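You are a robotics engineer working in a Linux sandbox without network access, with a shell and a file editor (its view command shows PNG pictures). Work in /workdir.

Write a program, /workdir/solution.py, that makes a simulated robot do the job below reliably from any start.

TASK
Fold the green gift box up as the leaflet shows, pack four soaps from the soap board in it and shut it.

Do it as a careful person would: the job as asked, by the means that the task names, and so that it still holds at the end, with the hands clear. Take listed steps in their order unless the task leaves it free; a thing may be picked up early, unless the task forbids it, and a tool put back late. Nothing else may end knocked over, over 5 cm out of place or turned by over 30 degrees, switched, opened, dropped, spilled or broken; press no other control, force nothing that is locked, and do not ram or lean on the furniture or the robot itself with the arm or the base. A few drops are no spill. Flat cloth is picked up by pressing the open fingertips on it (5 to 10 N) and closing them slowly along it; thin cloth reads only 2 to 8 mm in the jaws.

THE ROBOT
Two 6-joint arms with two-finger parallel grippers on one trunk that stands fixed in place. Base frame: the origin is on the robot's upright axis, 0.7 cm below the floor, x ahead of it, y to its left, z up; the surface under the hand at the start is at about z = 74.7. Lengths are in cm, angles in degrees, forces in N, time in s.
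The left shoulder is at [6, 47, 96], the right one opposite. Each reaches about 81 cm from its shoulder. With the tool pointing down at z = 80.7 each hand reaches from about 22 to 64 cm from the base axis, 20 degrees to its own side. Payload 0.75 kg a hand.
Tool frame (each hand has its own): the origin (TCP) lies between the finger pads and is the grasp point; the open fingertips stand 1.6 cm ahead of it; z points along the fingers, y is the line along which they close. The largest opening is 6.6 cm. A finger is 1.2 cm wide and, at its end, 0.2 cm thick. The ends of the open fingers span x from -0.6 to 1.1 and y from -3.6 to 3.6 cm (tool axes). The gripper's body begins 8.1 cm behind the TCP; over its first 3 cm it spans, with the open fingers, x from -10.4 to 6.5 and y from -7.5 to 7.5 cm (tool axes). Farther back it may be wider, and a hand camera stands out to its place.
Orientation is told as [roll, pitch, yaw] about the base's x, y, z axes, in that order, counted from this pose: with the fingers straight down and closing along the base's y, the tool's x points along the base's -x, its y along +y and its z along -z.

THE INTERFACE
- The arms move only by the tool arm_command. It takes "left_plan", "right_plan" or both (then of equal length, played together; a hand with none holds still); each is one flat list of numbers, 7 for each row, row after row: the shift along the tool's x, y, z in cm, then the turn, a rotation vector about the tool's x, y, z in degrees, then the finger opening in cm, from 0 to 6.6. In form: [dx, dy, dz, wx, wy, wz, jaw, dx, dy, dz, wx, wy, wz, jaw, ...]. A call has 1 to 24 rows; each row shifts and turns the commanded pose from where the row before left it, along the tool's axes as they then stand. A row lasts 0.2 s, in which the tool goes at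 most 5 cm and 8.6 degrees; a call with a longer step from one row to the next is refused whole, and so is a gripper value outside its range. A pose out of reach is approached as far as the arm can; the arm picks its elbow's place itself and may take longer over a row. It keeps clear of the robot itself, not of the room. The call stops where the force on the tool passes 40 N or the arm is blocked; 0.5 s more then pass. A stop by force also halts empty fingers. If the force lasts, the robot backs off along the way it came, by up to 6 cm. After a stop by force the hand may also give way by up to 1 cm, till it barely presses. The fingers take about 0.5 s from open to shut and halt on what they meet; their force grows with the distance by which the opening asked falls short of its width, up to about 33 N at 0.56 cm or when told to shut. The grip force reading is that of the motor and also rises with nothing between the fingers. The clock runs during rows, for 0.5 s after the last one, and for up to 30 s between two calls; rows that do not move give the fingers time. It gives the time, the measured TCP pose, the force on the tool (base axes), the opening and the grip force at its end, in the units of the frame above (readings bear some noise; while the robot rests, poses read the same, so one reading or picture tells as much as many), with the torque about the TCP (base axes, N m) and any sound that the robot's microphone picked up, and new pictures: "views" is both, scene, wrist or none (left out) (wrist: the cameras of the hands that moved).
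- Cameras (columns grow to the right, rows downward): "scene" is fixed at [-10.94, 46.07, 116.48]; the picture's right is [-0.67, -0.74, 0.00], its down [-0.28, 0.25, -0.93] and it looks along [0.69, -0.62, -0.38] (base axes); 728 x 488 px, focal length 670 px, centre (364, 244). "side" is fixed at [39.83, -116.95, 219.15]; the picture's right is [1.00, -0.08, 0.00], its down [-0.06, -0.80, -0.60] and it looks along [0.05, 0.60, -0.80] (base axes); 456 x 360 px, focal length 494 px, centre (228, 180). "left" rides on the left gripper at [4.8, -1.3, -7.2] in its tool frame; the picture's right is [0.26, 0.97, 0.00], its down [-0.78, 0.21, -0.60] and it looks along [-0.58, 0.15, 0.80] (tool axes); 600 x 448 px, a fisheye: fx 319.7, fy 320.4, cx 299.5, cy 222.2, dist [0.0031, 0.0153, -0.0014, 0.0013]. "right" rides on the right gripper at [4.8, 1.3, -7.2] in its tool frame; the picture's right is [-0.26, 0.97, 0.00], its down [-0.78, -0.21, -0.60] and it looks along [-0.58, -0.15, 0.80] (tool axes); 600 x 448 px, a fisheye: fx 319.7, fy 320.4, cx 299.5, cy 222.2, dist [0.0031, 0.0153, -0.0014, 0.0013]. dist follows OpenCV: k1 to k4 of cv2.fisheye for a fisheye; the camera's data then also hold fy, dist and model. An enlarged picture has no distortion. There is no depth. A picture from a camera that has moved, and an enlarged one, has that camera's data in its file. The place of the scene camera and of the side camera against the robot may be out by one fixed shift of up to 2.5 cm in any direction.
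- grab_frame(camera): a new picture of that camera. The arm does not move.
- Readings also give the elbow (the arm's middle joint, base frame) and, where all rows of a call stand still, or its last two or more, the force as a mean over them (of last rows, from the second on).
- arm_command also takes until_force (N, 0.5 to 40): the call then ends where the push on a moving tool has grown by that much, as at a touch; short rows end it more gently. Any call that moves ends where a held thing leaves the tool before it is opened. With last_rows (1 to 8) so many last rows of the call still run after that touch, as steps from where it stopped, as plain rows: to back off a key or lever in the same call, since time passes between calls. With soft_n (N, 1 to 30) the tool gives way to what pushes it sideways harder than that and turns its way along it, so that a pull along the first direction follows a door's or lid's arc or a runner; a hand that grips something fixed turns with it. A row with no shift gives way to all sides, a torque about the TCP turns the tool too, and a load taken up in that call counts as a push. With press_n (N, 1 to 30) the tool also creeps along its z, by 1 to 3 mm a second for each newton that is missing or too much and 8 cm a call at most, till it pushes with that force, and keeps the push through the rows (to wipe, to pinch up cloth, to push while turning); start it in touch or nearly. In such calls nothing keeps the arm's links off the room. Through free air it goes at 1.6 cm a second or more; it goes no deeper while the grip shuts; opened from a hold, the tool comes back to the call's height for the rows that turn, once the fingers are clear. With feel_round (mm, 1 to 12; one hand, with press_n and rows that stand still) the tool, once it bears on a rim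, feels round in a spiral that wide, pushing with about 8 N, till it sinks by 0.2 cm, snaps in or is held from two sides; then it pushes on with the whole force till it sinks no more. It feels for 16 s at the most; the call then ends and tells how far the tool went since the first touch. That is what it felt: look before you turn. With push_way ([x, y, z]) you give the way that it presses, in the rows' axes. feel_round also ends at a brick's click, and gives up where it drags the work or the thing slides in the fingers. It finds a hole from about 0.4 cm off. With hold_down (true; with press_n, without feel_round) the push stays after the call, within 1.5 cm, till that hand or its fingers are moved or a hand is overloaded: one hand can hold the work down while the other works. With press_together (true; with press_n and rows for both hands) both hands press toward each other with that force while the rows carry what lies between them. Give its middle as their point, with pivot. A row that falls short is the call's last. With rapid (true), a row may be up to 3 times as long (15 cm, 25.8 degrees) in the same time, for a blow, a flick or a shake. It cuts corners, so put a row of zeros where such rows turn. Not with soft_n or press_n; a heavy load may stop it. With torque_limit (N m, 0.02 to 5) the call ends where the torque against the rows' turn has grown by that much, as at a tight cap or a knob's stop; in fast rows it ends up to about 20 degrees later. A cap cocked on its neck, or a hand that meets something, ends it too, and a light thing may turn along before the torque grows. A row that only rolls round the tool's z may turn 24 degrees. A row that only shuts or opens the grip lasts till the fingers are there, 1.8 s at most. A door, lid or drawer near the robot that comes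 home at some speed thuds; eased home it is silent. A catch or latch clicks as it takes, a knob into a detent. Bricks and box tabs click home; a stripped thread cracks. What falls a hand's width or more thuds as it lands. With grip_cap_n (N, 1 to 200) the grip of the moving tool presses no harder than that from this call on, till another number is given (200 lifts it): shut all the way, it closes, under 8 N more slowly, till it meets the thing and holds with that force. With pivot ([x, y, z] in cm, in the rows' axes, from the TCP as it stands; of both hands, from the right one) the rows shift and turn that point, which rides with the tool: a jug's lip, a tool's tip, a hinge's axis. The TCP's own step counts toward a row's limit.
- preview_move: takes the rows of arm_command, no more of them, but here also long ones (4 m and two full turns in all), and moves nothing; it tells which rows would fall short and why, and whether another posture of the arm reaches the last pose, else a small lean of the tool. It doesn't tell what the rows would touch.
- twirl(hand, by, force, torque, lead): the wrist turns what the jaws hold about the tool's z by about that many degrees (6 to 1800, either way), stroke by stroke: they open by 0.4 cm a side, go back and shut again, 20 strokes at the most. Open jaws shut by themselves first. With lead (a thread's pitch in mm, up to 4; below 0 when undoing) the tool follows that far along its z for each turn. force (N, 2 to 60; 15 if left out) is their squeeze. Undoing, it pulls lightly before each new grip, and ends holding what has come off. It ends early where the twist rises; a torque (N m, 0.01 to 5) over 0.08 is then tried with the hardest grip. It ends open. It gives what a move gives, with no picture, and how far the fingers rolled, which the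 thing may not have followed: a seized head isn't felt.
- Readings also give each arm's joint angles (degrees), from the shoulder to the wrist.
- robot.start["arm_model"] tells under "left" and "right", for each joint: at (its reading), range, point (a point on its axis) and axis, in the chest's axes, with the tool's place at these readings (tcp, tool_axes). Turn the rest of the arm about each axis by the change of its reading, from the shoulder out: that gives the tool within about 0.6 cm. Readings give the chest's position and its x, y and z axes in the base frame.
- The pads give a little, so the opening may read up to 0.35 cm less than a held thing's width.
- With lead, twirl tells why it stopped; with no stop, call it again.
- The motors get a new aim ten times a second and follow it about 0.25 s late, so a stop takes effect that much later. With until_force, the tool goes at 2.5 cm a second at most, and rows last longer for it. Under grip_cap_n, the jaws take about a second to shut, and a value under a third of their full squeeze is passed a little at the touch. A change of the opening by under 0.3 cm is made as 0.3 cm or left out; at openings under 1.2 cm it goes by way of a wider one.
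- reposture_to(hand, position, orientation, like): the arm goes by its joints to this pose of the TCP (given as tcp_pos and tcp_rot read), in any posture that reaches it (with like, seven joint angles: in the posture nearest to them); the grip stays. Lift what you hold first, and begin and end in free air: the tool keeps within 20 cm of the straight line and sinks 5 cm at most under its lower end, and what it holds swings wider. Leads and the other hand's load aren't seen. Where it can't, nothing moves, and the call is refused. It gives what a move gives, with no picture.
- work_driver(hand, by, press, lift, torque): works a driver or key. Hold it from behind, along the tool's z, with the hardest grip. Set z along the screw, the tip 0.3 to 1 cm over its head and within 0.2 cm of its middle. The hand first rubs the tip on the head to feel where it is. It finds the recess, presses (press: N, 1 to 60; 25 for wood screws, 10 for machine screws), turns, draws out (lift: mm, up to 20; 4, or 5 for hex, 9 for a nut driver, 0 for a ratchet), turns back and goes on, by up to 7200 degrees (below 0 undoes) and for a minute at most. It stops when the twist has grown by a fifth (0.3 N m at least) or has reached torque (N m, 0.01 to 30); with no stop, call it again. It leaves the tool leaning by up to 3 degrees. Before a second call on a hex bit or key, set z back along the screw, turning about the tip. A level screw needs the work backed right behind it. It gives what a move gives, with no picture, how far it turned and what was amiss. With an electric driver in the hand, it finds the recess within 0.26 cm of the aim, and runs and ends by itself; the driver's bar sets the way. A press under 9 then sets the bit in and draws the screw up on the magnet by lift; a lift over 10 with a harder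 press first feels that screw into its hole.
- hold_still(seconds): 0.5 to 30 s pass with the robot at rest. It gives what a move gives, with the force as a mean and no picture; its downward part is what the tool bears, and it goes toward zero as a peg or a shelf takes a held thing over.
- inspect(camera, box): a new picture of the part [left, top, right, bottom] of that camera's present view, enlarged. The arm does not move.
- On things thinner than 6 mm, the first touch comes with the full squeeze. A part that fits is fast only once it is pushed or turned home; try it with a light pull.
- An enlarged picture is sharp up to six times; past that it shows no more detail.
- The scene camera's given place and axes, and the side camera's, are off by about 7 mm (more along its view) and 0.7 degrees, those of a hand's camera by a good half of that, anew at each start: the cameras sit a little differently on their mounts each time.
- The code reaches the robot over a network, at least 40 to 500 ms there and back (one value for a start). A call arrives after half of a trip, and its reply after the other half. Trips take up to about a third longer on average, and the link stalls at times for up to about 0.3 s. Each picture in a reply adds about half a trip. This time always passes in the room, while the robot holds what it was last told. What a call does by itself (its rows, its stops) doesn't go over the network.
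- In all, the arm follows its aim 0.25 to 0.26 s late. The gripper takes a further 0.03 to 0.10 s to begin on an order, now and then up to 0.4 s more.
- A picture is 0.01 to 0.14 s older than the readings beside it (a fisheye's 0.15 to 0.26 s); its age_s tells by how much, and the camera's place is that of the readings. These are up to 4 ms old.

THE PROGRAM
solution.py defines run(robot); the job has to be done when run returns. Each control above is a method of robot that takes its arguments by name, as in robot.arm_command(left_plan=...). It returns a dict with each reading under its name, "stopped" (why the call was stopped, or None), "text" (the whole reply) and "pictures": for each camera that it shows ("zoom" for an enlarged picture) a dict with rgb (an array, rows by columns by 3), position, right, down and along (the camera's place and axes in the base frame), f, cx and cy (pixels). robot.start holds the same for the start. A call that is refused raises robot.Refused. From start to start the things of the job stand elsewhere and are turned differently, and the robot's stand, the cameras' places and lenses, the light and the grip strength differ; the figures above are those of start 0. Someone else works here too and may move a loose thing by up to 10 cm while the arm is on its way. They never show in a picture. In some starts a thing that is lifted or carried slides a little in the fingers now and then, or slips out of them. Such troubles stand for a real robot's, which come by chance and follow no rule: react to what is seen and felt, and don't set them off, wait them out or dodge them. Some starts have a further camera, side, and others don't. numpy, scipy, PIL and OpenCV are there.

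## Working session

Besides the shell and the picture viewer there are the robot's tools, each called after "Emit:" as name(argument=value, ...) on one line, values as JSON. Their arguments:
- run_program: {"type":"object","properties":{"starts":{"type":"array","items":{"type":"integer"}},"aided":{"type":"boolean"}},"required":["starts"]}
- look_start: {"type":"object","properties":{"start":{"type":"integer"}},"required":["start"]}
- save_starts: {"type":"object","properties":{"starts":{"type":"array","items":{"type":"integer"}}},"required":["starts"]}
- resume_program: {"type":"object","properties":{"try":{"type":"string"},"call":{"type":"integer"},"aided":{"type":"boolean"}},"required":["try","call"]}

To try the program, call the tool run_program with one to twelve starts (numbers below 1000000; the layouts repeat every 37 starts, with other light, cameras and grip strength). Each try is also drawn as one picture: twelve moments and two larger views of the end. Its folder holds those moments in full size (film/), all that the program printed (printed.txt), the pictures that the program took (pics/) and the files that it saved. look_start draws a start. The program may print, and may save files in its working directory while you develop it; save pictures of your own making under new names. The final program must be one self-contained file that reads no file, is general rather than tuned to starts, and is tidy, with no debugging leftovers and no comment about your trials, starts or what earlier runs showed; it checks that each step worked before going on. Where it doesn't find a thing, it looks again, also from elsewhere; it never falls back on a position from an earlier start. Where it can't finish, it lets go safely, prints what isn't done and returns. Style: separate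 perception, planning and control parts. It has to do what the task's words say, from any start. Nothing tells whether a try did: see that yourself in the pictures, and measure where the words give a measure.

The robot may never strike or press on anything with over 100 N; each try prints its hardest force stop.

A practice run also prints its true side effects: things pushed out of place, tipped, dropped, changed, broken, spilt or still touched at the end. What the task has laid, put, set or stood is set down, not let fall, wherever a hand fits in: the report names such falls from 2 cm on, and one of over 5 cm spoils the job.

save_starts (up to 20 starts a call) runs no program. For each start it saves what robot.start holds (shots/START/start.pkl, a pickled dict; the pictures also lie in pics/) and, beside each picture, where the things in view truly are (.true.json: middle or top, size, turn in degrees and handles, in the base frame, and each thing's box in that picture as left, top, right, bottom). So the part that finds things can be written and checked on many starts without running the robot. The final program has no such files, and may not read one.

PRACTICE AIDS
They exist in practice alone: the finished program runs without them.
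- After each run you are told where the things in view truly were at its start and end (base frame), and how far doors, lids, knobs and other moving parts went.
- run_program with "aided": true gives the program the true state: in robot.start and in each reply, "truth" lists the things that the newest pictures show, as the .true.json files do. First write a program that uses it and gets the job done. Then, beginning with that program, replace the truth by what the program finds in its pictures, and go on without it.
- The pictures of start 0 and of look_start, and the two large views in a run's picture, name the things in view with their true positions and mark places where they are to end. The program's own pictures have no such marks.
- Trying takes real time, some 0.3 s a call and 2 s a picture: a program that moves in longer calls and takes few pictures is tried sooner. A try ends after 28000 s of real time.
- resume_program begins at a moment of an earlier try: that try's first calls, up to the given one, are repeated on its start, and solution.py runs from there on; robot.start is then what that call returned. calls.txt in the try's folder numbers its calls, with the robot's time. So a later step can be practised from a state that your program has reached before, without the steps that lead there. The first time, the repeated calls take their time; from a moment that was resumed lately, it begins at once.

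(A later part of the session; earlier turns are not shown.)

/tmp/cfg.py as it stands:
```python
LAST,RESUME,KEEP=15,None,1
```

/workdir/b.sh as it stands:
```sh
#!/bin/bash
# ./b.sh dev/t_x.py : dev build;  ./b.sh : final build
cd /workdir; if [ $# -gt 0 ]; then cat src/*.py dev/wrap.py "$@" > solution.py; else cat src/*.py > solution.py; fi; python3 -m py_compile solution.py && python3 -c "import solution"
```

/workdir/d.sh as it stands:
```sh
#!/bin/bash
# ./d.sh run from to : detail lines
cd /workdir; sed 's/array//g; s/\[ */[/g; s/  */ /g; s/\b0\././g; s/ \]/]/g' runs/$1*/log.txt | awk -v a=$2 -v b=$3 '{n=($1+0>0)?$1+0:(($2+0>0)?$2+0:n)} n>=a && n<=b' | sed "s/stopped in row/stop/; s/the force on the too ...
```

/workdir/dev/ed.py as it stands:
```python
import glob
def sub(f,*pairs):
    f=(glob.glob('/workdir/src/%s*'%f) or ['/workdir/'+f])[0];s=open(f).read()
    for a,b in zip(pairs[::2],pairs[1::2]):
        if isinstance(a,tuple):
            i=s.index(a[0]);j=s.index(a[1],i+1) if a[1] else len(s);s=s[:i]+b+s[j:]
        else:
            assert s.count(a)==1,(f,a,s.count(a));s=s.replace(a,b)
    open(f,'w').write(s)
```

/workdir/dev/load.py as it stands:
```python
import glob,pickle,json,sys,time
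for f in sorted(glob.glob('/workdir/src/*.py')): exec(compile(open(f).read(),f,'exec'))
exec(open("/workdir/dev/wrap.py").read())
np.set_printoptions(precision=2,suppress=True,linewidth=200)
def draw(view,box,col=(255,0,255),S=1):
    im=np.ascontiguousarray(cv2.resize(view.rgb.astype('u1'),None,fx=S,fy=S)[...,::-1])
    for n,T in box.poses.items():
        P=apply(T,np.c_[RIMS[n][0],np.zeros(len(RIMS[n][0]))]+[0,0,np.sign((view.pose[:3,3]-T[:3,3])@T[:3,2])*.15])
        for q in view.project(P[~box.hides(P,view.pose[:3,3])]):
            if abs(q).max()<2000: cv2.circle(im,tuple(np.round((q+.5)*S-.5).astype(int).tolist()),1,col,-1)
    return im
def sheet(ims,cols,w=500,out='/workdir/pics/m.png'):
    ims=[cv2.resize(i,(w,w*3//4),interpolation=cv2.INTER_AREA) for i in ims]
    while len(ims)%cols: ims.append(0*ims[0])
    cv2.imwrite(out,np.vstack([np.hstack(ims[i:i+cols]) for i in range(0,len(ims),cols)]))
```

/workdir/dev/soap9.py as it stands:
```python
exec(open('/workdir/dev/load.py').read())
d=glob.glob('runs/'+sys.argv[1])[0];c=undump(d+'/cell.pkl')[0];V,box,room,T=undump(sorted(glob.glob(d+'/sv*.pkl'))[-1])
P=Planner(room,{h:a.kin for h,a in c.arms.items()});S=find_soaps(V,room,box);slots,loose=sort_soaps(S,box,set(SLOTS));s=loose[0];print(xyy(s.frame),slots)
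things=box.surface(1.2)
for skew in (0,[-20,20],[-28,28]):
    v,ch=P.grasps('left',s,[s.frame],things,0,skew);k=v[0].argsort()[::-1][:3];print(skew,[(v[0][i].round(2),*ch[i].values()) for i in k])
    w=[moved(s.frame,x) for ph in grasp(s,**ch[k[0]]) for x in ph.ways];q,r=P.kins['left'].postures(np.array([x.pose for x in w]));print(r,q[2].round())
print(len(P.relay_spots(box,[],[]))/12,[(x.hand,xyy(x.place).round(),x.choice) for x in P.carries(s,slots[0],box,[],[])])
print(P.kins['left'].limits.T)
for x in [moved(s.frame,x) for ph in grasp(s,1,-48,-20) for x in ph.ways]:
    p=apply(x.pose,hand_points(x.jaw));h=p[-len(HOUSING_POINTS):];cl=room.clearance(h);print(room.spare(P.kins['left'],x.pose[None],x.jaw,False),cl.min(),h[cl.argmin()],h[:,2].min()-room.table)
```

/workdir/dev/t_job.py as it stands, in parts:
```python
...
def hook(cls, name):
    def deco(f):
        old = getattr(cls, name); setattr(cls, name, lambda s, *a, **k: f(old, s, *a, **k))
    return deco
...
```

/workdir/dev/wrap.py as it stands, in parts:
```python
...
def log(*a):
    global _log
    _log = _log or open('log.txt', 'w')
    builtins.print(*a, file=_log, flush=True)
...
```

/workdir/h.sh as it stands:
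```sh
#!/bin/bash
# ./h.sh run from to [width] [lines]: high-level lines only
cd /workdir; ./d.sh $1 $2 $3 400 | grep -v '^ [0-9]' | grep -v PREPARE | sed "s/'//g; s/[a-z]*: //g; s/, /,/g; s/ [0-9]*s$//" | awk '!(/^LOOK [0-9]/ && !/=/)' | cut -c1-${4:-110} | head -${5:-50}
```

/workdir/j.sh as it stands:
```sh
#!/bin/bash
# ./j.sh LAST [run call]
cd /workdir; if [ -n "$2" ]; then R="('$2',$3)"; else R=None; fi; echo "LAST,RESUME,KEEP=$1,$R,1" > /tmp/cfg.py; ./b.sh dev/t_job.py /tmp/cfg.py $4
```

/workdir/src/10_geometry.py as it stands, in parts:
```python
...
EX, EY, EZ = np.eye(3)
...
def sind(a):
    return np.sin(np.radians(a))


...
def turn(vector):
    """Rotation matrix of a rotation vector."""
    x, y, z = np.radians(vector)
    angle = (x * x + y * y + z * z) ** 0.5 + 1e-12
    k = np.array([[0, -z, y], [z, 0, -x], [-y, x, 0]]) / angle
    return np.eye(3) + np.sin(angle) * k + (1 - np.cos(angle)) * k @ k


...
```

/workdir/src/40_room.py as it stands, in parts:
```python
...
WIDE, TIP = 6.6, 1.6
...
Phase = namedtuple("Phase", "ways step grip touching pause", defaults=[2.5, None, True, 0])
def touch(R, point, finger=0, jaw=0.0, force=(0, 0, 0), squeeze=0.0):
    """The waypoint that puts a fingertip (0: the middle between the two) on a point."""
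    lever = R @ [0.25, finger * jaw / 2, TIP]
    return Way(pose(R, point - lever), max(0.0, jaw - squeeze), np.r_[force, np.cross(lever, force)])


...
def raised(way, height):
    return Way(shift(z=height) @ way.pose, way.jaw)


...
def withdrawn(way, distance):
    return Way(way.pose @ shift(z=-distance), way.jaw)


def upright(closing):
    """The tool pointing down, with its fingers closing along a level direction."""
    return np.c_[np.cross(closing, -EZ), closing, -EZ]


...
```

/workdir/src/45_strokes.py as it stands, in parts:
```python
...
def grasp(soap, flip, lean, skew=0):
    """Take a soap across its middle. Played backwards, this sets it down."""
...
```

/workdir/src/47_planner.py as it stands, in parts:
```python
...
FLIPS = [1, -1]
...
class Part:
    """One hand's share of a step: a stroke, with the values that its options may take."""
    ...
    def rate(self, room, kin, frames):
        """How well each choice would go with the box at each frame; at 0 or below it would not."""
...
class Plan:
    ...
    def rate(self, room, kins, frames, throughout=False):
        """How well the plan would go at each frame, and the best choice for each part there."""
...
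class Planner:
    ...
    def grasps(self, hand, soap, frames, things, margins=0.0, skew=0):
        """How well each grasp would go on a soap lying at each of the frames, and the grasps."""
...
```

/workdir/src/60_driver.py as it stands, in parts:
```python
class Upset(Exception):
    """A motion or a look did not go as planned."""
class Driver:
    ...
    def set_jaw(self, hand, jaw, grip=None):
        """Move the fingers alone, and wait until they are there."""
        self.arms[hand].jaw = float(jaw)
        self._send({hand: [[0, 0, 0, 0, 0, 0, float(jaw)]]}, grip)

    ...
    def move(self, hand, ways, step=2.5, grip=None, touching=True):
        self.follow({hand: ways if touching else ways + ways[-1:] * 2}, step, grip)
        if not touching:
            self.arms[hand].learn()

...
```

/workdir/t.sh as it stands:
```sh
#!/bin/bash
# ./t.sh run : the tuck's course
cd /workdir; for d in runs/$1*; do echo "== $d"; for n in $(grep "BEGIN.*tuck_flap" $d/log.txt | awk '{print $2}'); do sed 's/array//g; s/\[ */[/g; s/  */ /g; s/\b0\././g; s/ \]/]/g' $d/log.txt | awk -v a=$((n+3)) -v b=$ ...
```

```bash
cd /workdir && python3 - <<'P'
import sys; sys.path.insert(0,'dev')
from ed import sub
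sub('45',('def grasp(soap','    return [Phase([withdrawn(raised(wide'),'''def grasp(soap, flip, lean, skew=0, cant=0):
    """Take a soap across its middle; skew and cant are for one that is hard to reach. Played backwards, this sets it down."""
    R = turn(EZ * skew) @ turn(EX * cant) @ turn(EY * lean) @ upright(flip * EY)
    height = 0.6 + 0.6 * abs(sind(lean)) + 0.8 * abs(sind(cant))
    held, wide = (touch(R, EZ * height, 0, jaw) for jaw in (0, WIDE if skew else soap.size[1] + 1.6))
''')
sub('47',('    def grasps(self','        for i, k in np.argwhere'),'''    def grasps(self, hand, soap, frames, things, margins=0.0, from_first=False, **more):
        """How well each grasp would go on a soap lying at each of the frames, and the grasps."""
        part = Part(hand, grasp, soap, None, False, flip=FLIPS, lean=[0, -12, 12, -24, 24, -36, 36, -48, 48], **more)
        values = part.rate(self.room, self.kins[hand], np.array(frames))
        if from_first:
            values = np.minimum(values, values[0])
''',
'''        for skew, hand in product((0, [-20, 20]), ("left", "right")):
            fetching, fetches = self.grasps(hand, soap, spots, things, margins, skew)
''','''        for more, hand in product(({}, {"skew": [-20, 20]}, {"skew": [-22, 22], "cant": [-11, 11]}), ("left", "right")):
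            fetching, fetches = self.grasps(hand, soap, spots, things, margins, True, **more)
''')
sub('70','(1.1 if choice["skew"] else 0.6)','(1.1 if "skew" in choice else 0.6)')
P
sed -i '/^for skew/,/^    w=/d; /^print(P.kins/,$d' dev/soap9.py; time timeout 200 python3 dev/soap9.py 081_start21; ls runs/081_start21/st1* runs/081_start26/st05* runs/081_start20/st04* | xargs -n1 basename | tr '\n' ' '; ./j.sh 9 081_start26 533
```

```text
[59.44  9.71 75.58 42.8 ] [(4.1, -3.3)]
168.0 [('left', array([ 30.,  -2.,  75., -90.]), {'flip': 1, 'lean': -36, 'skew': -22, 'cant': -11}), ('right', array([ 41., -24.,  75., -25.]), {'flip': -1, 'lean': 0})]
st0410.pkl st0425.pkl st1034.pkl st1072.pkl st1105.pkl st1139.pkl st1181.pkl st1220.pkl st1253.pkl st1291.pkl st1331.pkl st1365.pkl st1400.pkl st0533.pkl 
real	0m9.467s
user	0m9.480s
sys	0m0.188s
```

Emit:
resume_program(try="081_start26", call=533, aided=true)

```text
start 26: the program ran to its end; ended at 1246 s after 99 calls; force stops 3, the hardest at 43 N; side effects: none; picture: runs/082_start26/film.png
truly, at the start (base frame, cm): green gift box middle [33.5, -27.0, 74.3], turned 153.0 degrees; soap middle [44.6, 6.4, 76.0], turned -81.0 degrees; green gift box inside top [33.4, -27.1, 74.5], turned 153.0 degrees; soap middle [52.0, 8.2, 76.0], turned -84.0 degrees; soap middle [29.5, 4.4, 76.0], turned -80.0 degrees; soap middle [37.0, 6.2, 76.0], turned -85.0 degrees; soap board middle [40.8, 6.3, 74.6], turned -82.0 degrees; green gift box right front ear middle [27.4, -11.7, 74.3], turned to -0.0 degrees (shut 90.0, open 0.0); green gift box front wall middle [38.5, -17.3, 74.3], turned to -0.0 degrees (shut 90.0, open 0.0); green gift box right side middle [22.5, -21.3, 74.3], turned to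 0.0 degrees (shut 90.0, open 0.0); green gift box wall top middle [39.9, -14.5, 74.3], turned to -0.0 degrees (shut 90.0, open 0.0); green gift box inner wall middle [41.3, -11.8, 74.3], turned to -0.0 degrees (shut 90.0, open 0.0); green gift box right back ear middle [17.6, -30.8, 74.3], turned to 0.0 degrees (shut 90.0, open 0.0); green gift box back wall middle [28.5, -36.7, 74.3], turned to -0.0 degrees (shut 90.0, open 0.0); green gift box left front ear middle [49.5, -23.1, 74.3], turned to -0.0 degrees (shut 90.0, open 0.0); green gift box left side middle [44.5, -32.7, 74.3], turned to 0.0 degrees (shut 90.0, open 0.0)
truly, at the end (base frame, cm): green gift box middle [35.1, -24.6, 74.3], turned 179.0 degrees; soap middle [44.6, 6.4, 76.0], turned -81.0 degrees; green gift box inside top [35.1, -24.8, 74.5], turned 179.0 degrees; soap middle [52.0, 8.2, 76.0], turned -84.0 degrees; soap middle [29.5, 4.4, 76.0], turned -80.0 degrees; soap middle [37.0, 6.2, 76.0], turned -85.0 degrees; green gift box right back ear middle [28.2, -32.5, 77.2], turned to 87.8 degrees (shut 90.0, open 0.0); green gift box lid middle [34.9, -46.0, 74.4], turned to -0.0 degrees (shut 90.0, open 0.0); green gift box right lid wing middle [23.6, -46.2, 74.4], turned to 0.7 degrees (shut 90.0, open 0.0); green gift box lid flap middle [34.8, -55.9, 74.4], turned to 0.5 degrees (shut 90.0, open 0.0); green gift box back wall middle [35.0, -35.6, 74.4], turned to 0.0 degrees (shut 90.0, open 0.0); green gift box left back ear middle [41.8, -32.7, 77.2], turned to 86.2 degrees (shut 90.0, open 0.0); green gift box left lid wing middle [46.2, -46.4, 74.4], turned to 0.7 degrees (shut 90.0, open 0.0); green gift box right side middle [25.4, -24.6, 77.1], turned to 88.9 degrees (shut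 90.0, open 0.0); green gift box left side middle [44.8, -24.7, 77.1], turned to 88.8 degrees (shut 90.0, open 0.0); green gift box wall top middle [35.1, -16.8, 79.9], turned to 83.8 degrees (shut 90.0, open 0.0)
truly, parts that move: green gift box right front ear turns from 90 (shut) to 0 (open) degrees: -0 at the start, -75.7 to 140 on the way, 89.6 at the end; green gift box front wall turns from 90 (shut) to 0 (open) degrees: -0 at the start, -1.7 to 90.5 on the way, 89.5 at the end; green gift box right side turns from 90 (shut) to 0 (open) degrees: 0 at the start, 0 to 161.8 on the way, 88.9 at the end; green gift box wall top turns from 90 (shut) to 0 (open) degrees: -0 at the start, -0.3 to 83.8 on the way, 83.8 at the end; green gift box inner wall turns from 90 (shut) to 0 (open) degrees: -0 at the start, -0 to 128 on the way, 95.4 at the end; green gift box right back ear turns from 90 (shut) to 0 (open) degrees: 0 at the start, -76 to 149.5 on the way, 87.8 at the end; green gift box back wall turns from 90 (shut) to 0 (open) degrees: -0 at the start, -1.9 to 2.6 on the way, 0 at the end; green gift box left front ear turns from 90 (shut) to 0 (open) degrees: -0 at the start, -37.5 to 145.2 on the way, 89.8 at the end
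```

```bash
cd /workdir && ./h.sh 082 533 900 140 30; cat > /tmp/x.py <<'E'
TRY = [0]
@hook(Job, 'latch')
def _(old, s, *a):
    TRY[0] += 1; log('TRY', SPY.n, TRY); return old(s, *a)
@hook(Job, 'hold')
def _(old, s, move, force=None):
    if move.stroke is press_ridge and TRY[0] < 3:
        move.choice['force'] = 0.0; force = None
    return old(s, move, force)
@hook(Driver, 'pinch')
def _(old, s, hand):
    if TRY[0] == 2: raise Upset('induced')
    if TRY[0] == 1: return s.set_jaw(hand, 1.3, 200)
    return old(s, hand)
E
./j.sh 9 081_start20 425 /tmp/x.py
```

```text
SLIDE [38.3 -32.4 74.1 13.5] [33.8 -24.4 74.1 -1.5]
BEGIN 533 right drag_wall {(side,1),0,1,0}
BEGIN 545 right pin {(-4,-4,0),22,5,-40,90}
BEGIN 551 left roll_front {-6.5,1,15}
LOOK 564 [33.9 -24.9 -.3] [.1 . .1] fr=85(90)
BEGIN 566 right squeeze_front {6.5,1,24}
BEGIN 573 left press_ridge {-6,1,50,22}
612 !! [click,click]
END 629 real 210
```

Emit:
resume_program(try="081_start20", call=425, aided=true)

```text
start 20: the program ran to its end; ended at 1572 s after 197 calls; force stops 1, the hardest at 40 N; side effects: none; picture: runs/083_start20/film.png
truly, at the start (base frame, cm): green gift box middle [48.1, -9.4, 73.9], turned -153.0 degrees; soap middle [39.9, 21.7, 75.5], turned 108.0 degrees; green gift box inside top [48.1, -9.6, 74.0], turned -153.0 degrees; soap middle [46.8, 25.0, 75.5], turned 111.0 degrees; soap middle [61.1, 30.1, 75.5], turned 112.0 degrees; soap middle [54.2, 26.8, 75.5], turned 107.0 degrees; green gift box right front ear middle [32.1, -5.3, 73.9], turned to -0.0 degrees (shut 90.0, open 0.0); green gift box right side middle [36.9, -15.0, 73.9], turned to 0.0 degrees (shut 90.0, open 0.0); green gift box front wall middle [43.2, 0.4, 73.9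], turned to -0.0 degrees (shut 90.0, open 0.0); green gift box wall top middle [41.8, 3.1, 73.9], turned to -0.0 degrees (shut 90.0, open 0.0); green gift box inner wall middle [40.4, 5.8, 73.9], turned to 0.0 degrees (shut 90.0, open 0.0); green gift box right back ear middle [41.8, -24.6, 73.9], turned to 0.0 degrees (shut 90.0, open 0.0); green gift box back wall middle [52.9, -19.2, 73.9], turned to -0.0 degrees (shut 90.0, open 0.0); green gift box left front ear middle [54.3, 5.8, 73.9], turned to -0.0 degrees (shut 90.0, open 0.0); green gift box left side middle [59.2, -3.9, 73.9], turned to 0.0 degrees (shut 90.0, open 0.0); soap board middle [50.5, 25.9, 74.1], turned 110.0 degrees
truly, at the end (base frame, cm): green gift box middle [42.5, -12.0, 73.9], turned -168.0 degrees; soap middle [39.9, 21.7, 75.5], turned 108.0 degrees; green gift box inside top [42.6, -12.2, 74.0], turned -168.0 degrees; soap middle [46.8, 25.0, 75.5], turned 111.0 degrees; soap middle [61.1, 30.1, 75.5], turned 112.0 degrees; soap middle [54.2, 26.8, 75.5], turned 107.0 degrees; green gift box right lid wing middle [36.1, -35.6, 73.9], turned to 0.3 degrees (shut 90.0, open 0.0); green gift box lid flap middle [49.3, -42.6, 73.9], turned to 0.3 degrees (shut 90.0, open 0.0); green gift box lid middle [47.1, -32.9, 73.9], turned to -0.0 degrees (shut 90.0, open 0.0); green gift box right back ear middle [37.6, -21.3, 76.7], turned to 86.6 degrees (shut 90.0, open 0.0); green gift box back wall middle [44.9, -22.7, 73.9], turned to 0.0 degrees (shut 90.0, open 0.0); soap board middle [50.5, 25.9, 74.1], turned 110.0 degrees; green gift box right side middle [33.1, -14.1, 76.6], turned to 88.8 degrees (shut 90.0, open 0.0)
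truly, parts that move: green gift box right front ear turns from 90 (shut) to 0 (open) degrees: -0 at the start, -74 to 141.4 on the way, 89.6 at the end; green gift box right side turns from 90 (shut) to 0 (open) degrees: 0 at the start, 0 to 161.4 on the way, 88.8 at the end; green gift box front wall turns from 90 (shut) to 0 (open) degrees: -0 at the start, -1.1 to 90.9 on the way, 89.5 at the end; green gift box wall top turns from 90 (shut) to 0 (open) degrees: -0 at the start, -0.1 to 82.3 on the way, 82.3 at the end; green gift box inner wall turns from 90 (shut) to 0 (open) degrees: 0 at the start, 0 to 125.2 on the way, 96.8 at the end; green gift box right back ear turns from 90 (shut) to 0 (open) degrees: 0 at the start, -74.3 to 147.8 on the way, 86.6 at the end; green gift box back wall turns from 90 (shut) to 0 (open) degrees: -0 at the start, -2.2 to 2.3 on the way, 0 at the end; green gift box left front ear turns from 90 (shut) to 0 (open) degrees: -0 at the start, -26.4 to 146 on the way, 89.6 at the end
```

```bash
cd /workdir && ./h.sh 083 425 1200 140 60 | grep -v BEGIN;  ./j.sh 15 081_start21 1034
```

```text
SLIDE [42.8 -20.5 73.9 34.5] [42.8 -12.5 73.9 14.5]
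TRY 438 [1]
LOOK 456 [43.1 -13. 12.3] [. -. .] fr=76(83)
457 !! [stop 16 (left hand) at 40 N 
RECOVER 457 <run_path>.Uthe arm was stopped
LOOK 482 [43.1 -13.2 12.1] [. -. -.3] fr=42(50) to=-1(1) in=50(34)
TRY 482 [2]
LOOK 499 [43. -13.2 11.9] [. -. -.2] fr=87(90)
RECOVER 517 <run_path>.Uinduced
LOOK 543 [40.3 -29.8 -34.6] [-.1 -. .1] fr=46(45) to=12(24) in=72(62)
SLIDE [40.3 -29.8 73.9 -34.6] [43.3 -11.8 73.9 10.4]
TRY 556 [3]
LOOK 574 [43.3 -12. 9.6] [. -. -.2] fr=86(83)
592 !! [stop 14 (right hand)the held thing left the tool
604 !! [click,click]
END 619 real 692
```

Emit:
resume_program(try="081_start21", call=1034, aided=true)

```text
start 21: the program ran to its end; ended at 3352 s after 396 calls; force stops 1, the hardest at 40 N; side effects: none; picture: runs/084_start21/film.png
truly, at the start (base frame, cm): green gift box middle [43.7, -24.4, 74.9], turned 143.0 degrees; soap middle [59.5, 9.3, 76.5], turned 42.0 degrees; green gift box inside top [43.6, -24.6, 75.0], turned 143.0 degrees; soap middle [54.0, 14.6, 76.5], turned 37.0 degrees; soap middle [44.2, 26.2, 76.5], turned 38.0 degrees; soap middle [49.7, 20.9, 76.5], turned 41.0 degrees; green gift box right side middle [33.7, -17.0, 74.9], turned to 0.0 degrees (shut 90.0, open 0.0); green gift box right front ear middle [40.2, -8.4, 74.9], turned to -0.0 degrees (shut 90.0, open 0.0); soap board middle [51.9, 17.7, 75.1], turned 40.0 degrees; green gift box right back ear middle [27.3, -25.7, 74.9], turned to 0.0 degrees (shut 90.0, open 0.0); green gift box front wall middle [50.2, -15.7, 74.9], turned to -0.0 degrees (shut 90.0, open 0.0); green gift box wall top middle [52.1, -13.2, 74.9], turned to -0.0 degrees (shut 90.0, open 0.0); green gift box inner wall middle [53.9, -10.7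, 74.9], turned to -0.0 degrees (shut 90.0, open 0.0); green gift box back wall middle [37.2, -33.2, 74.9], turned to -0.0 degrees (shut 90.0, open 0.0); green gift box right lid wing middle [21.7, -35.1, 74.9], turned to 0.0 degrees (shut 90.0, open 0.0); green gift box left side middle [53.7, -31.8, 74.9], turned to -0.0 degrees (shut 90.0, open 0.0)
truly, at the end (base frame, cm): green gift box inside top [42.1, -4.9, 75.0], turned 160.0 degrees
truly, parts that move: green gift box right side turns from 90 (shut) to 0 (open) degrees: 0 at the start, 0 to 153.1 on the way, 89.6 at the end; green gift box right front ear turns from 90 (shut) to 0 (open) degrees: -0 at the start, -45 to 149.9 on the way, 89.6 at the end; green gift box right back ear turns from 90 (shut) to 0 (open) degrees: 0 at the start, -45.3 to 137.1 on the way, 89.5 at the end; green gift box front wall turns from 90 (shut) to 0 (open) degrees: -0 at the start, -2.6 to 90.5 on the way, 89.6 at the end; green gift box wall top turns from 90 (shut) to 0 (open) degrees: -0 at the start, -0.1 to 80.7 on the way, 78.3 at the end; green gift box inner wall turns from 90 (shut) to 0 (open) degrees: -0 at the start, -0 to 122.3 on the way, 100.8 at the end; green gift box back wall turns from 90 (shut) to 0 (open) degrees: -0 at the start, -1.1 to 90.5 on the way, 88.3 at the end; green gift box right lid wing turns from 90 (shut) to 0 (open) degrees: 0 at the start, 0 to 165.8 on the way, 97.6 at the end
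```

```bash
cd /workdir && ./h.sh 084 1034 1500 140 60 | grep -v BEGIN; ./t.sh 084
```

```text
SOAPS 1072 [-4.1 2.2 .4 179.8][.1 -. .3] [4.3 2.4 .5 178.9][-. . .4] [-4.3 -3.4 .5 178.9][.1 . .3] [6.4 35.1 .8 67.7][. -.3 .1]
CARRY 1072 left [59. 10. 76. 42.] [30. -2. 75. -90.] {1,-36,-22,-11}
SOAP 1074 left [.1 .1 . 1.] [. -.2 .1]
CARRY 1087 right [30. -2. 75. -90.] [41. -24. 75. -25.] {-1,0}
SOAP 1090 right [-.5 .3 . -15.] [.3 .1 .]
SOAPS 1142 [3.8 -3.2 -.1 179.9][.1 -.1 -.2] [-4. 2.3 -.2 179.9][.2 -.1 -.3] [4.5 2.5 -. 178.9][.2 -.1 -.1] [-4.2 -3.3 .1 177.7][.2 -.1 -.]
SLIDE [38.5 -19.4 74.9 -25.4] [41.5 -7.4 74.9 -25.4]
LOOK 1175 [41.5 -6.6 -25.6] [.1 . -.] ba=50(47) li=26(29)
LOOK 1186 [41.4 -6.4 -25.] [.1 .1 .5] li=60(60) fl=59(48)
LOOK 1195 [41.6 -6.6 -25.4] [.2 .2 .1] fl=90(34) w-=90(98) w+=90(98)
LOOK 1224 [41.1 -6.4 -24.] [-.1 .1 -.] ba=33(49) li=69(52) fl=20(37) w-=88(98) w+=88(98)
LOOK 1228 [41.3 -6.2 -22.7] [. .2 1.5] ba=37(49) li=65(52) fl=17(37) w-=88(98) w+=88(98)
LOOK 1234 [41.6 -5.8 -24.] [.4 .6 .3] ba=40(49) li=66(52) fl=18(37) w-=88(98) w+=88(98)
LOOK 1241 [41.3 -6.5 -23.8] [.1 -.1 .4] li=75(72) fl=19(35) w-=88(98) w+=88(98)
1244 !! [stop 7 (right hand) at 40 N 
RECOVER 1244 <run_path>.Uthe arm was stopped
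LOOK 1271 [41.4 -6.5 -23.4] [. -. .6] ba=33(52) li=77(54) fl=40(49) w-=88(98) w+=89(98)
LOOK 1275 [41.3 -6.5 -23.2] [-. -.1 .2] ba=33(52) li=77(54) fl=40(49) w-=88(98) w+=89(98)
LOOK 1281 [41.8 -4.8 -22.] [.5 1.7 1.4] ba=35(52) li=78(54) fl=39(49) w-=88(98) w+=89(98)
LOOK 1288 [41.7 -5.6 -21.2] [. .1 .4] li=69(72) fl=41(34) w-=88(98) w+=89(98)
LOOK 1297 [42.2 -5.2 -22.9] [.3 .2 -.8] fl=90(23) w-=90(98) w+=90(98)
LOOK 1324 [42.1 -4.7 -21.] [.1 .4 -.2] ba=29(49) li=74(52) fl=18(35) w-=89(98) w+=91(98)
LOOK 1328 [41.9 -4.9 -20.3] [. .1 .7] ba=30(49) li=74(52) fl=18(35) w-=89(98) w+=91(98)
LOOK 1335 [42.5 -3.8 -21.3] [.6 1.2 -.4] ba=33(49) li=77(52) fl=18(35) w-=89(98) w+=91(98)
LOOK 1342 [42.1 -4.3 -19.2] [-. .1 .1] li=75(70) fl=19(32) w-=89(98) w+=91(98)
LOOK 1351 [42.4 -4.1 -21.2] [.1 .2 -.6] fl=90(23) w-=90(98) w+=90(98)
LOOK 1377 [42.4 -3.9 -19.9] [.1 .1 .] ba=49(49) li=52(52) fl=32(34) w-=90(98) w+=91(98)
LOOK 1381 [42.4 -3.9 -20.3] [.1 . -.2] w-=90(98) w+=91(98)
LOOK 1388 [42.5 -3.7 -19.7] [.2 .3 .3] w-=90(98) w+=91(98)
LOOK 1395 [42.4 -3.8 -19.6] [.1 . -.5] li=67(70) w-=90(98) w+=91(98)
LOOK 1404 [42.2 -4.1 -19.7] [.1 .2 .1] w-=90(98) w+=90(98)
LOOK 1430 [42.2 -4.3 -19.5] [.1 -. .2] ba=88(88) li=89(94) fl=71(86) w-=90(98) w+=90(98)
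END 1430 real 1241
== runs/084_start21
LOOK 1186 [41.4 -6.4 -25.] [.1 .1 .5] li=60(60) fl=59(48) 0s
 1187 l at [-. 8.8 13.] e [-. . -.4] F [2 0 3]
 1188 l at [-.3 6. 10.] e [-.2 -.3 -.2] F [-12 10 3] fl=88 ba=86 li=73
 1189 l at [.1 7.2 7.] e [.1 .2 .3] F [3 11 7] w-=98 fl=83 ba=90
 1189 r at [-.4 -7. 5.7] e [-.3 -.7 .3] F [-7 -23 23] 
 1190 l at [-.3 14.1 10.8] e [-.3 . -1.2] F [2 0 -4] fl=50 li=84
 1191 r at [-.3 -6.6 5.2] e [-.3 -.4 .1] F [-3 -12 14] fl=37 li=86
LOOK 1241 [41.3 -6.5 -23.8] [.1 -.1 .4] li=75(72) fl=19(35) w-=88(98) w+=88(98) 1s
 1242 l at [.1 9. 14.] e [.1 . -.1] F [3 -1 2]
 1243 l at [-.2 6.8 8.6] e [-.1 .1 -.] F [-7 12 8] fl=78 ba=86 li=78
1244 !! ['stopped in row 7 (right hand): the force on the tool passed its limit at 40 N (the readings are from after the stop); the commanded pose is now the measured one']
 1244 l at [.3 7.7 7.2] e [. . .] F [0 2 -1] fl=76 ba=87 li=77
 1244 r at [-.4 -6.2 5.8] e [. . .] F [2 3 3] 
RECOVER 1244 <run_path>.Upset: the arm was stopped
 1245 l at [.3 7.7 7.7] e [-.1 -. -.] F [-2 3 -3] fl=70 ba=86 li=78
 1246 l at [.2 12.4 14.9] e [-.1 -.3 .2] F [-2 1 -4] fl=49
LOOK 1288 [41.7 -5.6 -21.2] [. .1 .4] li=69(72) fl=41(34) w-=88(98) w+=89(98) 1s
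 1289 l at [-. 9.5 12.7] e [-. -. -.1] F [3 0 2] 
 1290 l at [-.4 6.1 8.5] e [-.4 -.6 -.1] F [-11 9 4] fl=48 ba=87 li=83
 1291 l at [-.5 6.2 6.6] e [-.4 -.8 -.] F [0 5 3] fl=18 ba=89 li=89
 1291 r at [-.6 -6.1 5.] e [-.2 -.7 -.5] F [-3 -12 11] 
 1292 l at [-.1 14. 11.2] e [-.1 . -.8] F [10 -2 -3] fl=23 ba=90 li=87
 1293 r at [-.5 -5.5 5.3] e [-.1 -.3 .2] F [-4 -11 14]
LOOK 1342 [42.1 -4.3 -19.2] [-. .1 .1] li=75(70) fl=19(32) w-=89(98) w+=91(98) 1s
 1343 l at [.1 9. 14.] e [.1 . -.1] F [1 0 3]
 1344 l at [-.5 6. 8.7] e [-.5 -.7 .] F [-8 7 3] fl=44 ba=87 li=83
 1345 l at [-.6 6.1 6.8] e [-.5 -.9 .1] F [4 3 4] fl=25 ba=88 li=89
 1345 r at [-.5 -6.2 4.7] e [-.5 -.7 -.7] F [-5 -12 9] 
 1346 l at [-.2 14. 11.3] e [-.2 . -.7] F [8 -3 -3] fl=23 ba=90 li=88
 1347 r at [-.4 -5.8 5.] e [-.3 -.4 -.1] F [-5 -11 13] li=87
LOOK 1395 [42.4 -3.8 -19.6] [.1 . -.5] li=67(70) w-=90(98) w+=91(98) 0s
 1396 l at [-. 9.4 13.1] e [-. .1 -.2] F [3 0 2]
 1397 l at [-.1 6.4 8.6] e [-.1 -.3 -.] F [-10 10 4] fl=88 ba=86 li=76
 1398 l at [-.9 5.6 6.5] e [-.8 -1.4 -.2] F [0 0 2] ba=88 li=92
 1398 r at [-.4 -6.7 4.6] e [-.4 -.7 -.9] F [-3 -6 4] 
 1399 l at [-.1 13.9 11.2] e [-.1 -.1 -.8] F [9 -2 -3] 
 1400 r at [-.3 -6.5 4.7] e [-.3 -.6 -.4] F [-3 -9 7] ba=90
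LOOK 1430 [ 42.2  -4.3 -19.5] [ 0.1 -0.   0.2] ba=88(88) li=89(94) fl=71(86) w-=90(98) w+=90(98) 8s
END 1430 real 1241
```

```bash
cd /workdir; ./d.sh 083 449 458 140 | grep -v "^BEGIN"; ./d.sh 083 516 526 140 | grep -v "^BEGIN"; ./d.sh 082 556 566 140 | grep -v "^BEGIN"; for d in runs/077* runs/081*; do awk '/BEGIN.*roll_front/{f=1;k=0} f&&/^LOOK/{k++} f&&k==2&&/ at /{print; f=0}' $d/log.txt | sed 's/\[ */[/g; s/  */ /g; s/gap [^ ]* [^ ]* [^ ]*//g; s/B=\[[^]]*\]//; s/ [es][-+]*=[0-9]*//g; s/\b0\././g; s/^ [0-9]* l at//'; done
```

```text
LOOK 450 [42.9 -12.5 14.5] [. . -.2] 0s
 451 l at [6.5 20.1 1.] e [-. -.1 -.] F [-4 5 3] gap .03 /.0 .1 B=[42.8 -12.5 14.5]
 452 l at [6.6 6.7 7.9] e [.1 -.6 1.6] F [-6 10 13] gap 4.55 /4.6 .0 s-=87 in=48 to=7 fr=82 e-+=89 e++=88 B=[42.9 -12.9 12.3]
 452 r at [3.8 -4.7 .1] e [-.2 -.7 -.2] F [1 -10 23] gap .0 /.0 25.6 
LOOK 456 [43.1 -13. 12.3] [. -. .] fr=76(83) 1s
457 !! ['stop 16 (left hand):  at 40 N 
 457 l at [6.5 6.2 8.2] e [. . .] F [2 1 3] gap 5.33 /5.0 .0 s-=86 s+=85 in=39 fr=91 e-+=105 e++=99
RECOVER 457 <run_path>.Upset: the arm was stopped
 458 l at [6.5 6.5 9.] e [-. .2 -1.1] F [-1 1 -4] gap 6.43 /6.6 .4 s-=87 in=34 to=2 fr=83 e-+=89 e++=89
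 516 l at [5.8 6.4 5.8] e [-.2 .1 -.1] F [-4 7 3] gap .0 /.0 8.9 
 517 r at [-6.8 7.5 1.5] e [-.3 -.4 .2] F [-4 -5 11] gap 1.33 /1.1 18.1 s-=87 s+=87 in=124 to=48 B=[42.9 -13.4 10.3]
 517 l at [5.7 5.8 5.7] e [-.2 . -.2] F [-6 8 4] gap .0 /.0 9.4 
RECOVER 517 <run_path>.Upset: induced
 518 l at [5.4 6.1 6.4] e [-.3 .4 -1.3] F [3 -4 -3] gap 1.51 /1.5 .0 s-=88 s+=88 in=121 to=53 e+-=84 B=[42.9 -13.3 10.7]
 519 l at [5.5 11.3 13.5] e [-.2 .2 -.8] F [6 -8 -3] gap 1.51 /1.5 .0 to=54
 520 r at [-7. 7.4 1.5] e [-.2 -.2 -.5] F [7 6 -4] gap 5.17 /5.2 1.5 s-=87 in=91 to=27 fr=77 e-+=88 e++=88 B=[42.6 -12.5 9.5]
 521 r at [-8.4 7.7 10.3] e [-.2 . -.5] F [0 -1 -5] gap 5.17 /5.2 1.0 in=89 fr=65 ba=2 e-+=87 e++=87 B=[40.7 -12.3 10.7] tilt=14
 522 l at [-.5 60.7 31.] e [.1 .2 .5] F [5 -1 2] gap 6.58 /6.6 .0 B=[40.7 -12.3 10.9]
 523 r at [-9.1 -19.3 25.2] e [-. .1 .1] F [7 1 0] gap 5.93 /6.0 .0 in=62 to=24 fr=45 ba=0 e-+=84 e++=86 B=[40.3 -29.8 -34.7] tilt=0
 524 r at [-19.8 -29.3 30.9] e [-.1 .2 .4] F [6 0 2] gap 6.53 /6.6 .2 
 525 l at [-3.5 7.8 24.8] e [-.3 .1 -.] F [-2 7 0] gap 6.58 /6.6 .0 
 556 l at [-6.5 19.5 1.] e [. . -.] F [-4 6 3] gap .0 /.0 20.3 
 557 l at [-6.5 7.3 6.4] e [-. -.1 .1] F [-5 13 3] gap 4.62 /4.6 .0 in=47 to=7 e-+=90 fr=90 e++=90
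 557 r at [-4.1 -4. .2] e [-.1 -. -.] F [2 -4 18] gap .0 /.0 12.8 
 558 r at [-4.1 -4. .2] e [-.1 -. -.] F [5 -3 24] gap .0 /.0 12.5 in=48 to=8
 559 r at [-4.1 -4. .2] e [-.1 -. -.] F [2 -3 19] gap .0 /.0 12.6 
 560 r at [-4.1 -4. .2] e [-.1 -. -.] F [4 -3 23] gap .0 /.0 12.5 
LOOK 564 [33.9 -24.9 -.3] [.1 . .1] fr=85(90) 1s
 565 l at [-6.8 7.5 1.9] e [-.3 .7 -1.1] F [-3 7 6] gap 5.16 /5.0 1.9 s+=86 in=126 to=12 B=[33.7 -24.8 -.2]
 566 r at [-3.3 -4.5 11.3] e [.1 . .1] F [-1 -1 -4] gap .0 /.0 13.1 in=127
 [-6.6 7.1 2.5] e [-.1 .4 -.5] F [-1 2 9]  in=114 to=12 
 [-6.9 7.1 2.5] e [-.4 .4 -.5] F [-3 6 9]  in=115 to=12 fr=90 
 [-7.1 7.1 2.3] e [-.6 .4 -.7] F [-4 2 7]  in=120 to=12
 [5.9 7.2 2. ] e [-.6 .4 -1. ] F [0 0 4]  in=121 to=11 fr=89 
 [-7. 7. 2.2] e [-.5 .2 -.8] F [-6 4 7]  in=117 to=12 
 [6.3 6.7 3.4] e [-.2 . .3] F [1 0 10]  in=98 to=12
 [6. 7.2 2.2] e [-.4 .4 -.9] F [2 -3 5]  in=119 to=11 fr=90 
 [-6.6 6.7 3.8] e [-.1 . .8] F [1 0 13]  in=95 to=11 fr=91 
 470 r at [10.6 .1 10.7] e [-.1 .1 -.6] F [-7 -3 1]  
 [-6.7 7.6 1.9] e [-.2 .8 -1.1] F [-2 7 7]  in=126 to=12 fr=90 
 [-6.9 7. 2.4] e [-.4 .3 -.7] F [2 -2 5]  in=116 to=11 fr=90 
 [-6.7 7.3 2. ] e [-.2 .6 -1. ] F [-2 2 6]  in=122 to=12 fr=88
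 [6.2 7.2 2.2] e [-.3 .5 -.9] F [-4 7 8]  in=122 to=12 fr=90 
 [6.1 7.3 1.9] e [-.4 .6 -1.1] F [0 -1 5]  in=126 to=11 fr=90 
 [-6.7 6.8 2.6] e [-.2 .1 -.4] F [3 0 7]  in=112 to=12 fr=90 
 [-6.8 7.3 2.4] e [-.3 .6 -.6] F [-1 2 7]  in=120 to=12 fr=87 
 [-6.8 7.2 2.6] e [-.3 .5 -.5] F [1 -1 7]  in=115 to=13 fr=90 
 [6.1 7.3 2.1] e [-.4 .6 -1.3] F [-6 8 7]  in=119 to=12 fr=90 
506 !! ['stopped in row 9 (right hand): the force on the tool passed its limit at 43 N (the readings are from after the stop); the commanded pose is now the measured one']
```

```bash
cd /workdir && wc -l src/* && cat b.sh j.sh s.sh t.sh && cat dev/ed.py
```

```text
   185 src/10_geometry.py
   129 src/20_box.py
   336 src/30_vision.py
    84 src/35_table.py
   103 src/37_soaps.py
   136 src/40_room.py
   258 src/45_strokes.py
   254 src/47_planner.py
   104 src/48_plans.py
   107 src/50_arm.py
   125 src/60_driver.py
   202 src/65_cell.py
   277 src/70_job.py
  2300 total
#!/bin/bash
# ./b.sh dev/t_x.py : dev build;  ./b.sh : final build
cd /workdir; if [ $# -gt 0 ]; then cat src/*.py dev/wrap.py "$@" > solution.py; else cat src/*.py > solution.py; fi; python3 -m py_compile solution.py && python3 -c "import solution"
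#!/bin/bash
# ./j.sh LAST [run call]
cd /workdir; if [ -n "$2" ]; then R="('$2',$3)"; else R=None; fi; echo "LAST,RESUME,KEEP=$1,$R,1" > /tmp/cfg.py; ./b.sh dev/t_job.py /tmp/cfg.py $4
#!/bin/bash
# ./s.sh run : one compact line of events a start
cd /workdir; python3 - $1 <<'P'
import glob,re,sys,itertools
for d in sorted(glob.glob('runs/%s*'%sys.argv[1]),key=lambda d:int(d.split('start')[1])):
    o=[];L=open(d+'/log.txt').read().split('\n')
    for i,l in enumerate(L):
        w=l.split()
        if l.startswith('STEP'): o.append(f'|{w[1]}@{w[2]}')
        elif l.startswith('RECOVER'): o.append(f'R{w[1]}:'+''.join(x[0] for x in l.split(': ')[-1].split()[1:]))
        elif l.startswith('SLIDE'): o.append('~')
        elif l.startswith('FAILED'): o.append(f'FAILED{w[1]} '+[x for x in L[i:] if re.match(r'[\w<>.]+(Error|Up|Upset|Refused|Failed|Moved)',x)][0].split('.')[-1][:70])
        elif l.startswith('END'): o.append('END'+w[1]+' '+' '.join(L[i-1].split(']')[-1].split()[:-1]))
        elif '!!' in l and 'thud' in l: o.append('thud'+w[0])
    print(d.split('start')[1]+':',' '.join(o).replace(' ~','~').replace(' |','|'))
P
#!/bin/bash
# ./t.sh run : the tuck's course
cd /workdir; for d in runs/$1*; do echo "== $d"; for n in $(grep "BEGIN.*tuck_flap" $d/log.txt | awk '{print $2}'); do sed 's/array//g; s/\[ */[/g; s/  */ /g; s/\b0\././g; s/ \]/]/g' $d/log.txt | awk -v a=$((n+3)) -v b=$((n+9)) '{n=($1+0>0)?$1+0:(($2+0>0)?$2+0:n)} n>=a && n<=b' | grep -v BEGIN | sed 's/ gap [^ ]* [^ ]* [^ ]*//; s/ B=.*//; s/ e[-+][-+]=[0-9()]*//g; s/ s[-+]=[0-9]*//g'; done; tail -2 $d/log.txt | cut -c1-120; done
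import glob
def sub(f,*pairs):
    f=(glob.glob('/workdir/src/%s*'%f) or ['/workdir/'+f])[0];s=open(f).read()
    for a,b in zip(pairs[::2],pairs[1::2]):
        if isinstance(a,tuple):
            i=s.index(a[0]);j=s.index(a[1],i+1) if a[1] else len(s);s=s[:i]+b+s[j:]
        else:
            assert s.count(a)==1,(f,a,s.count(a));s=s.replace(a,b)
    open(f,'w').write(s)
```

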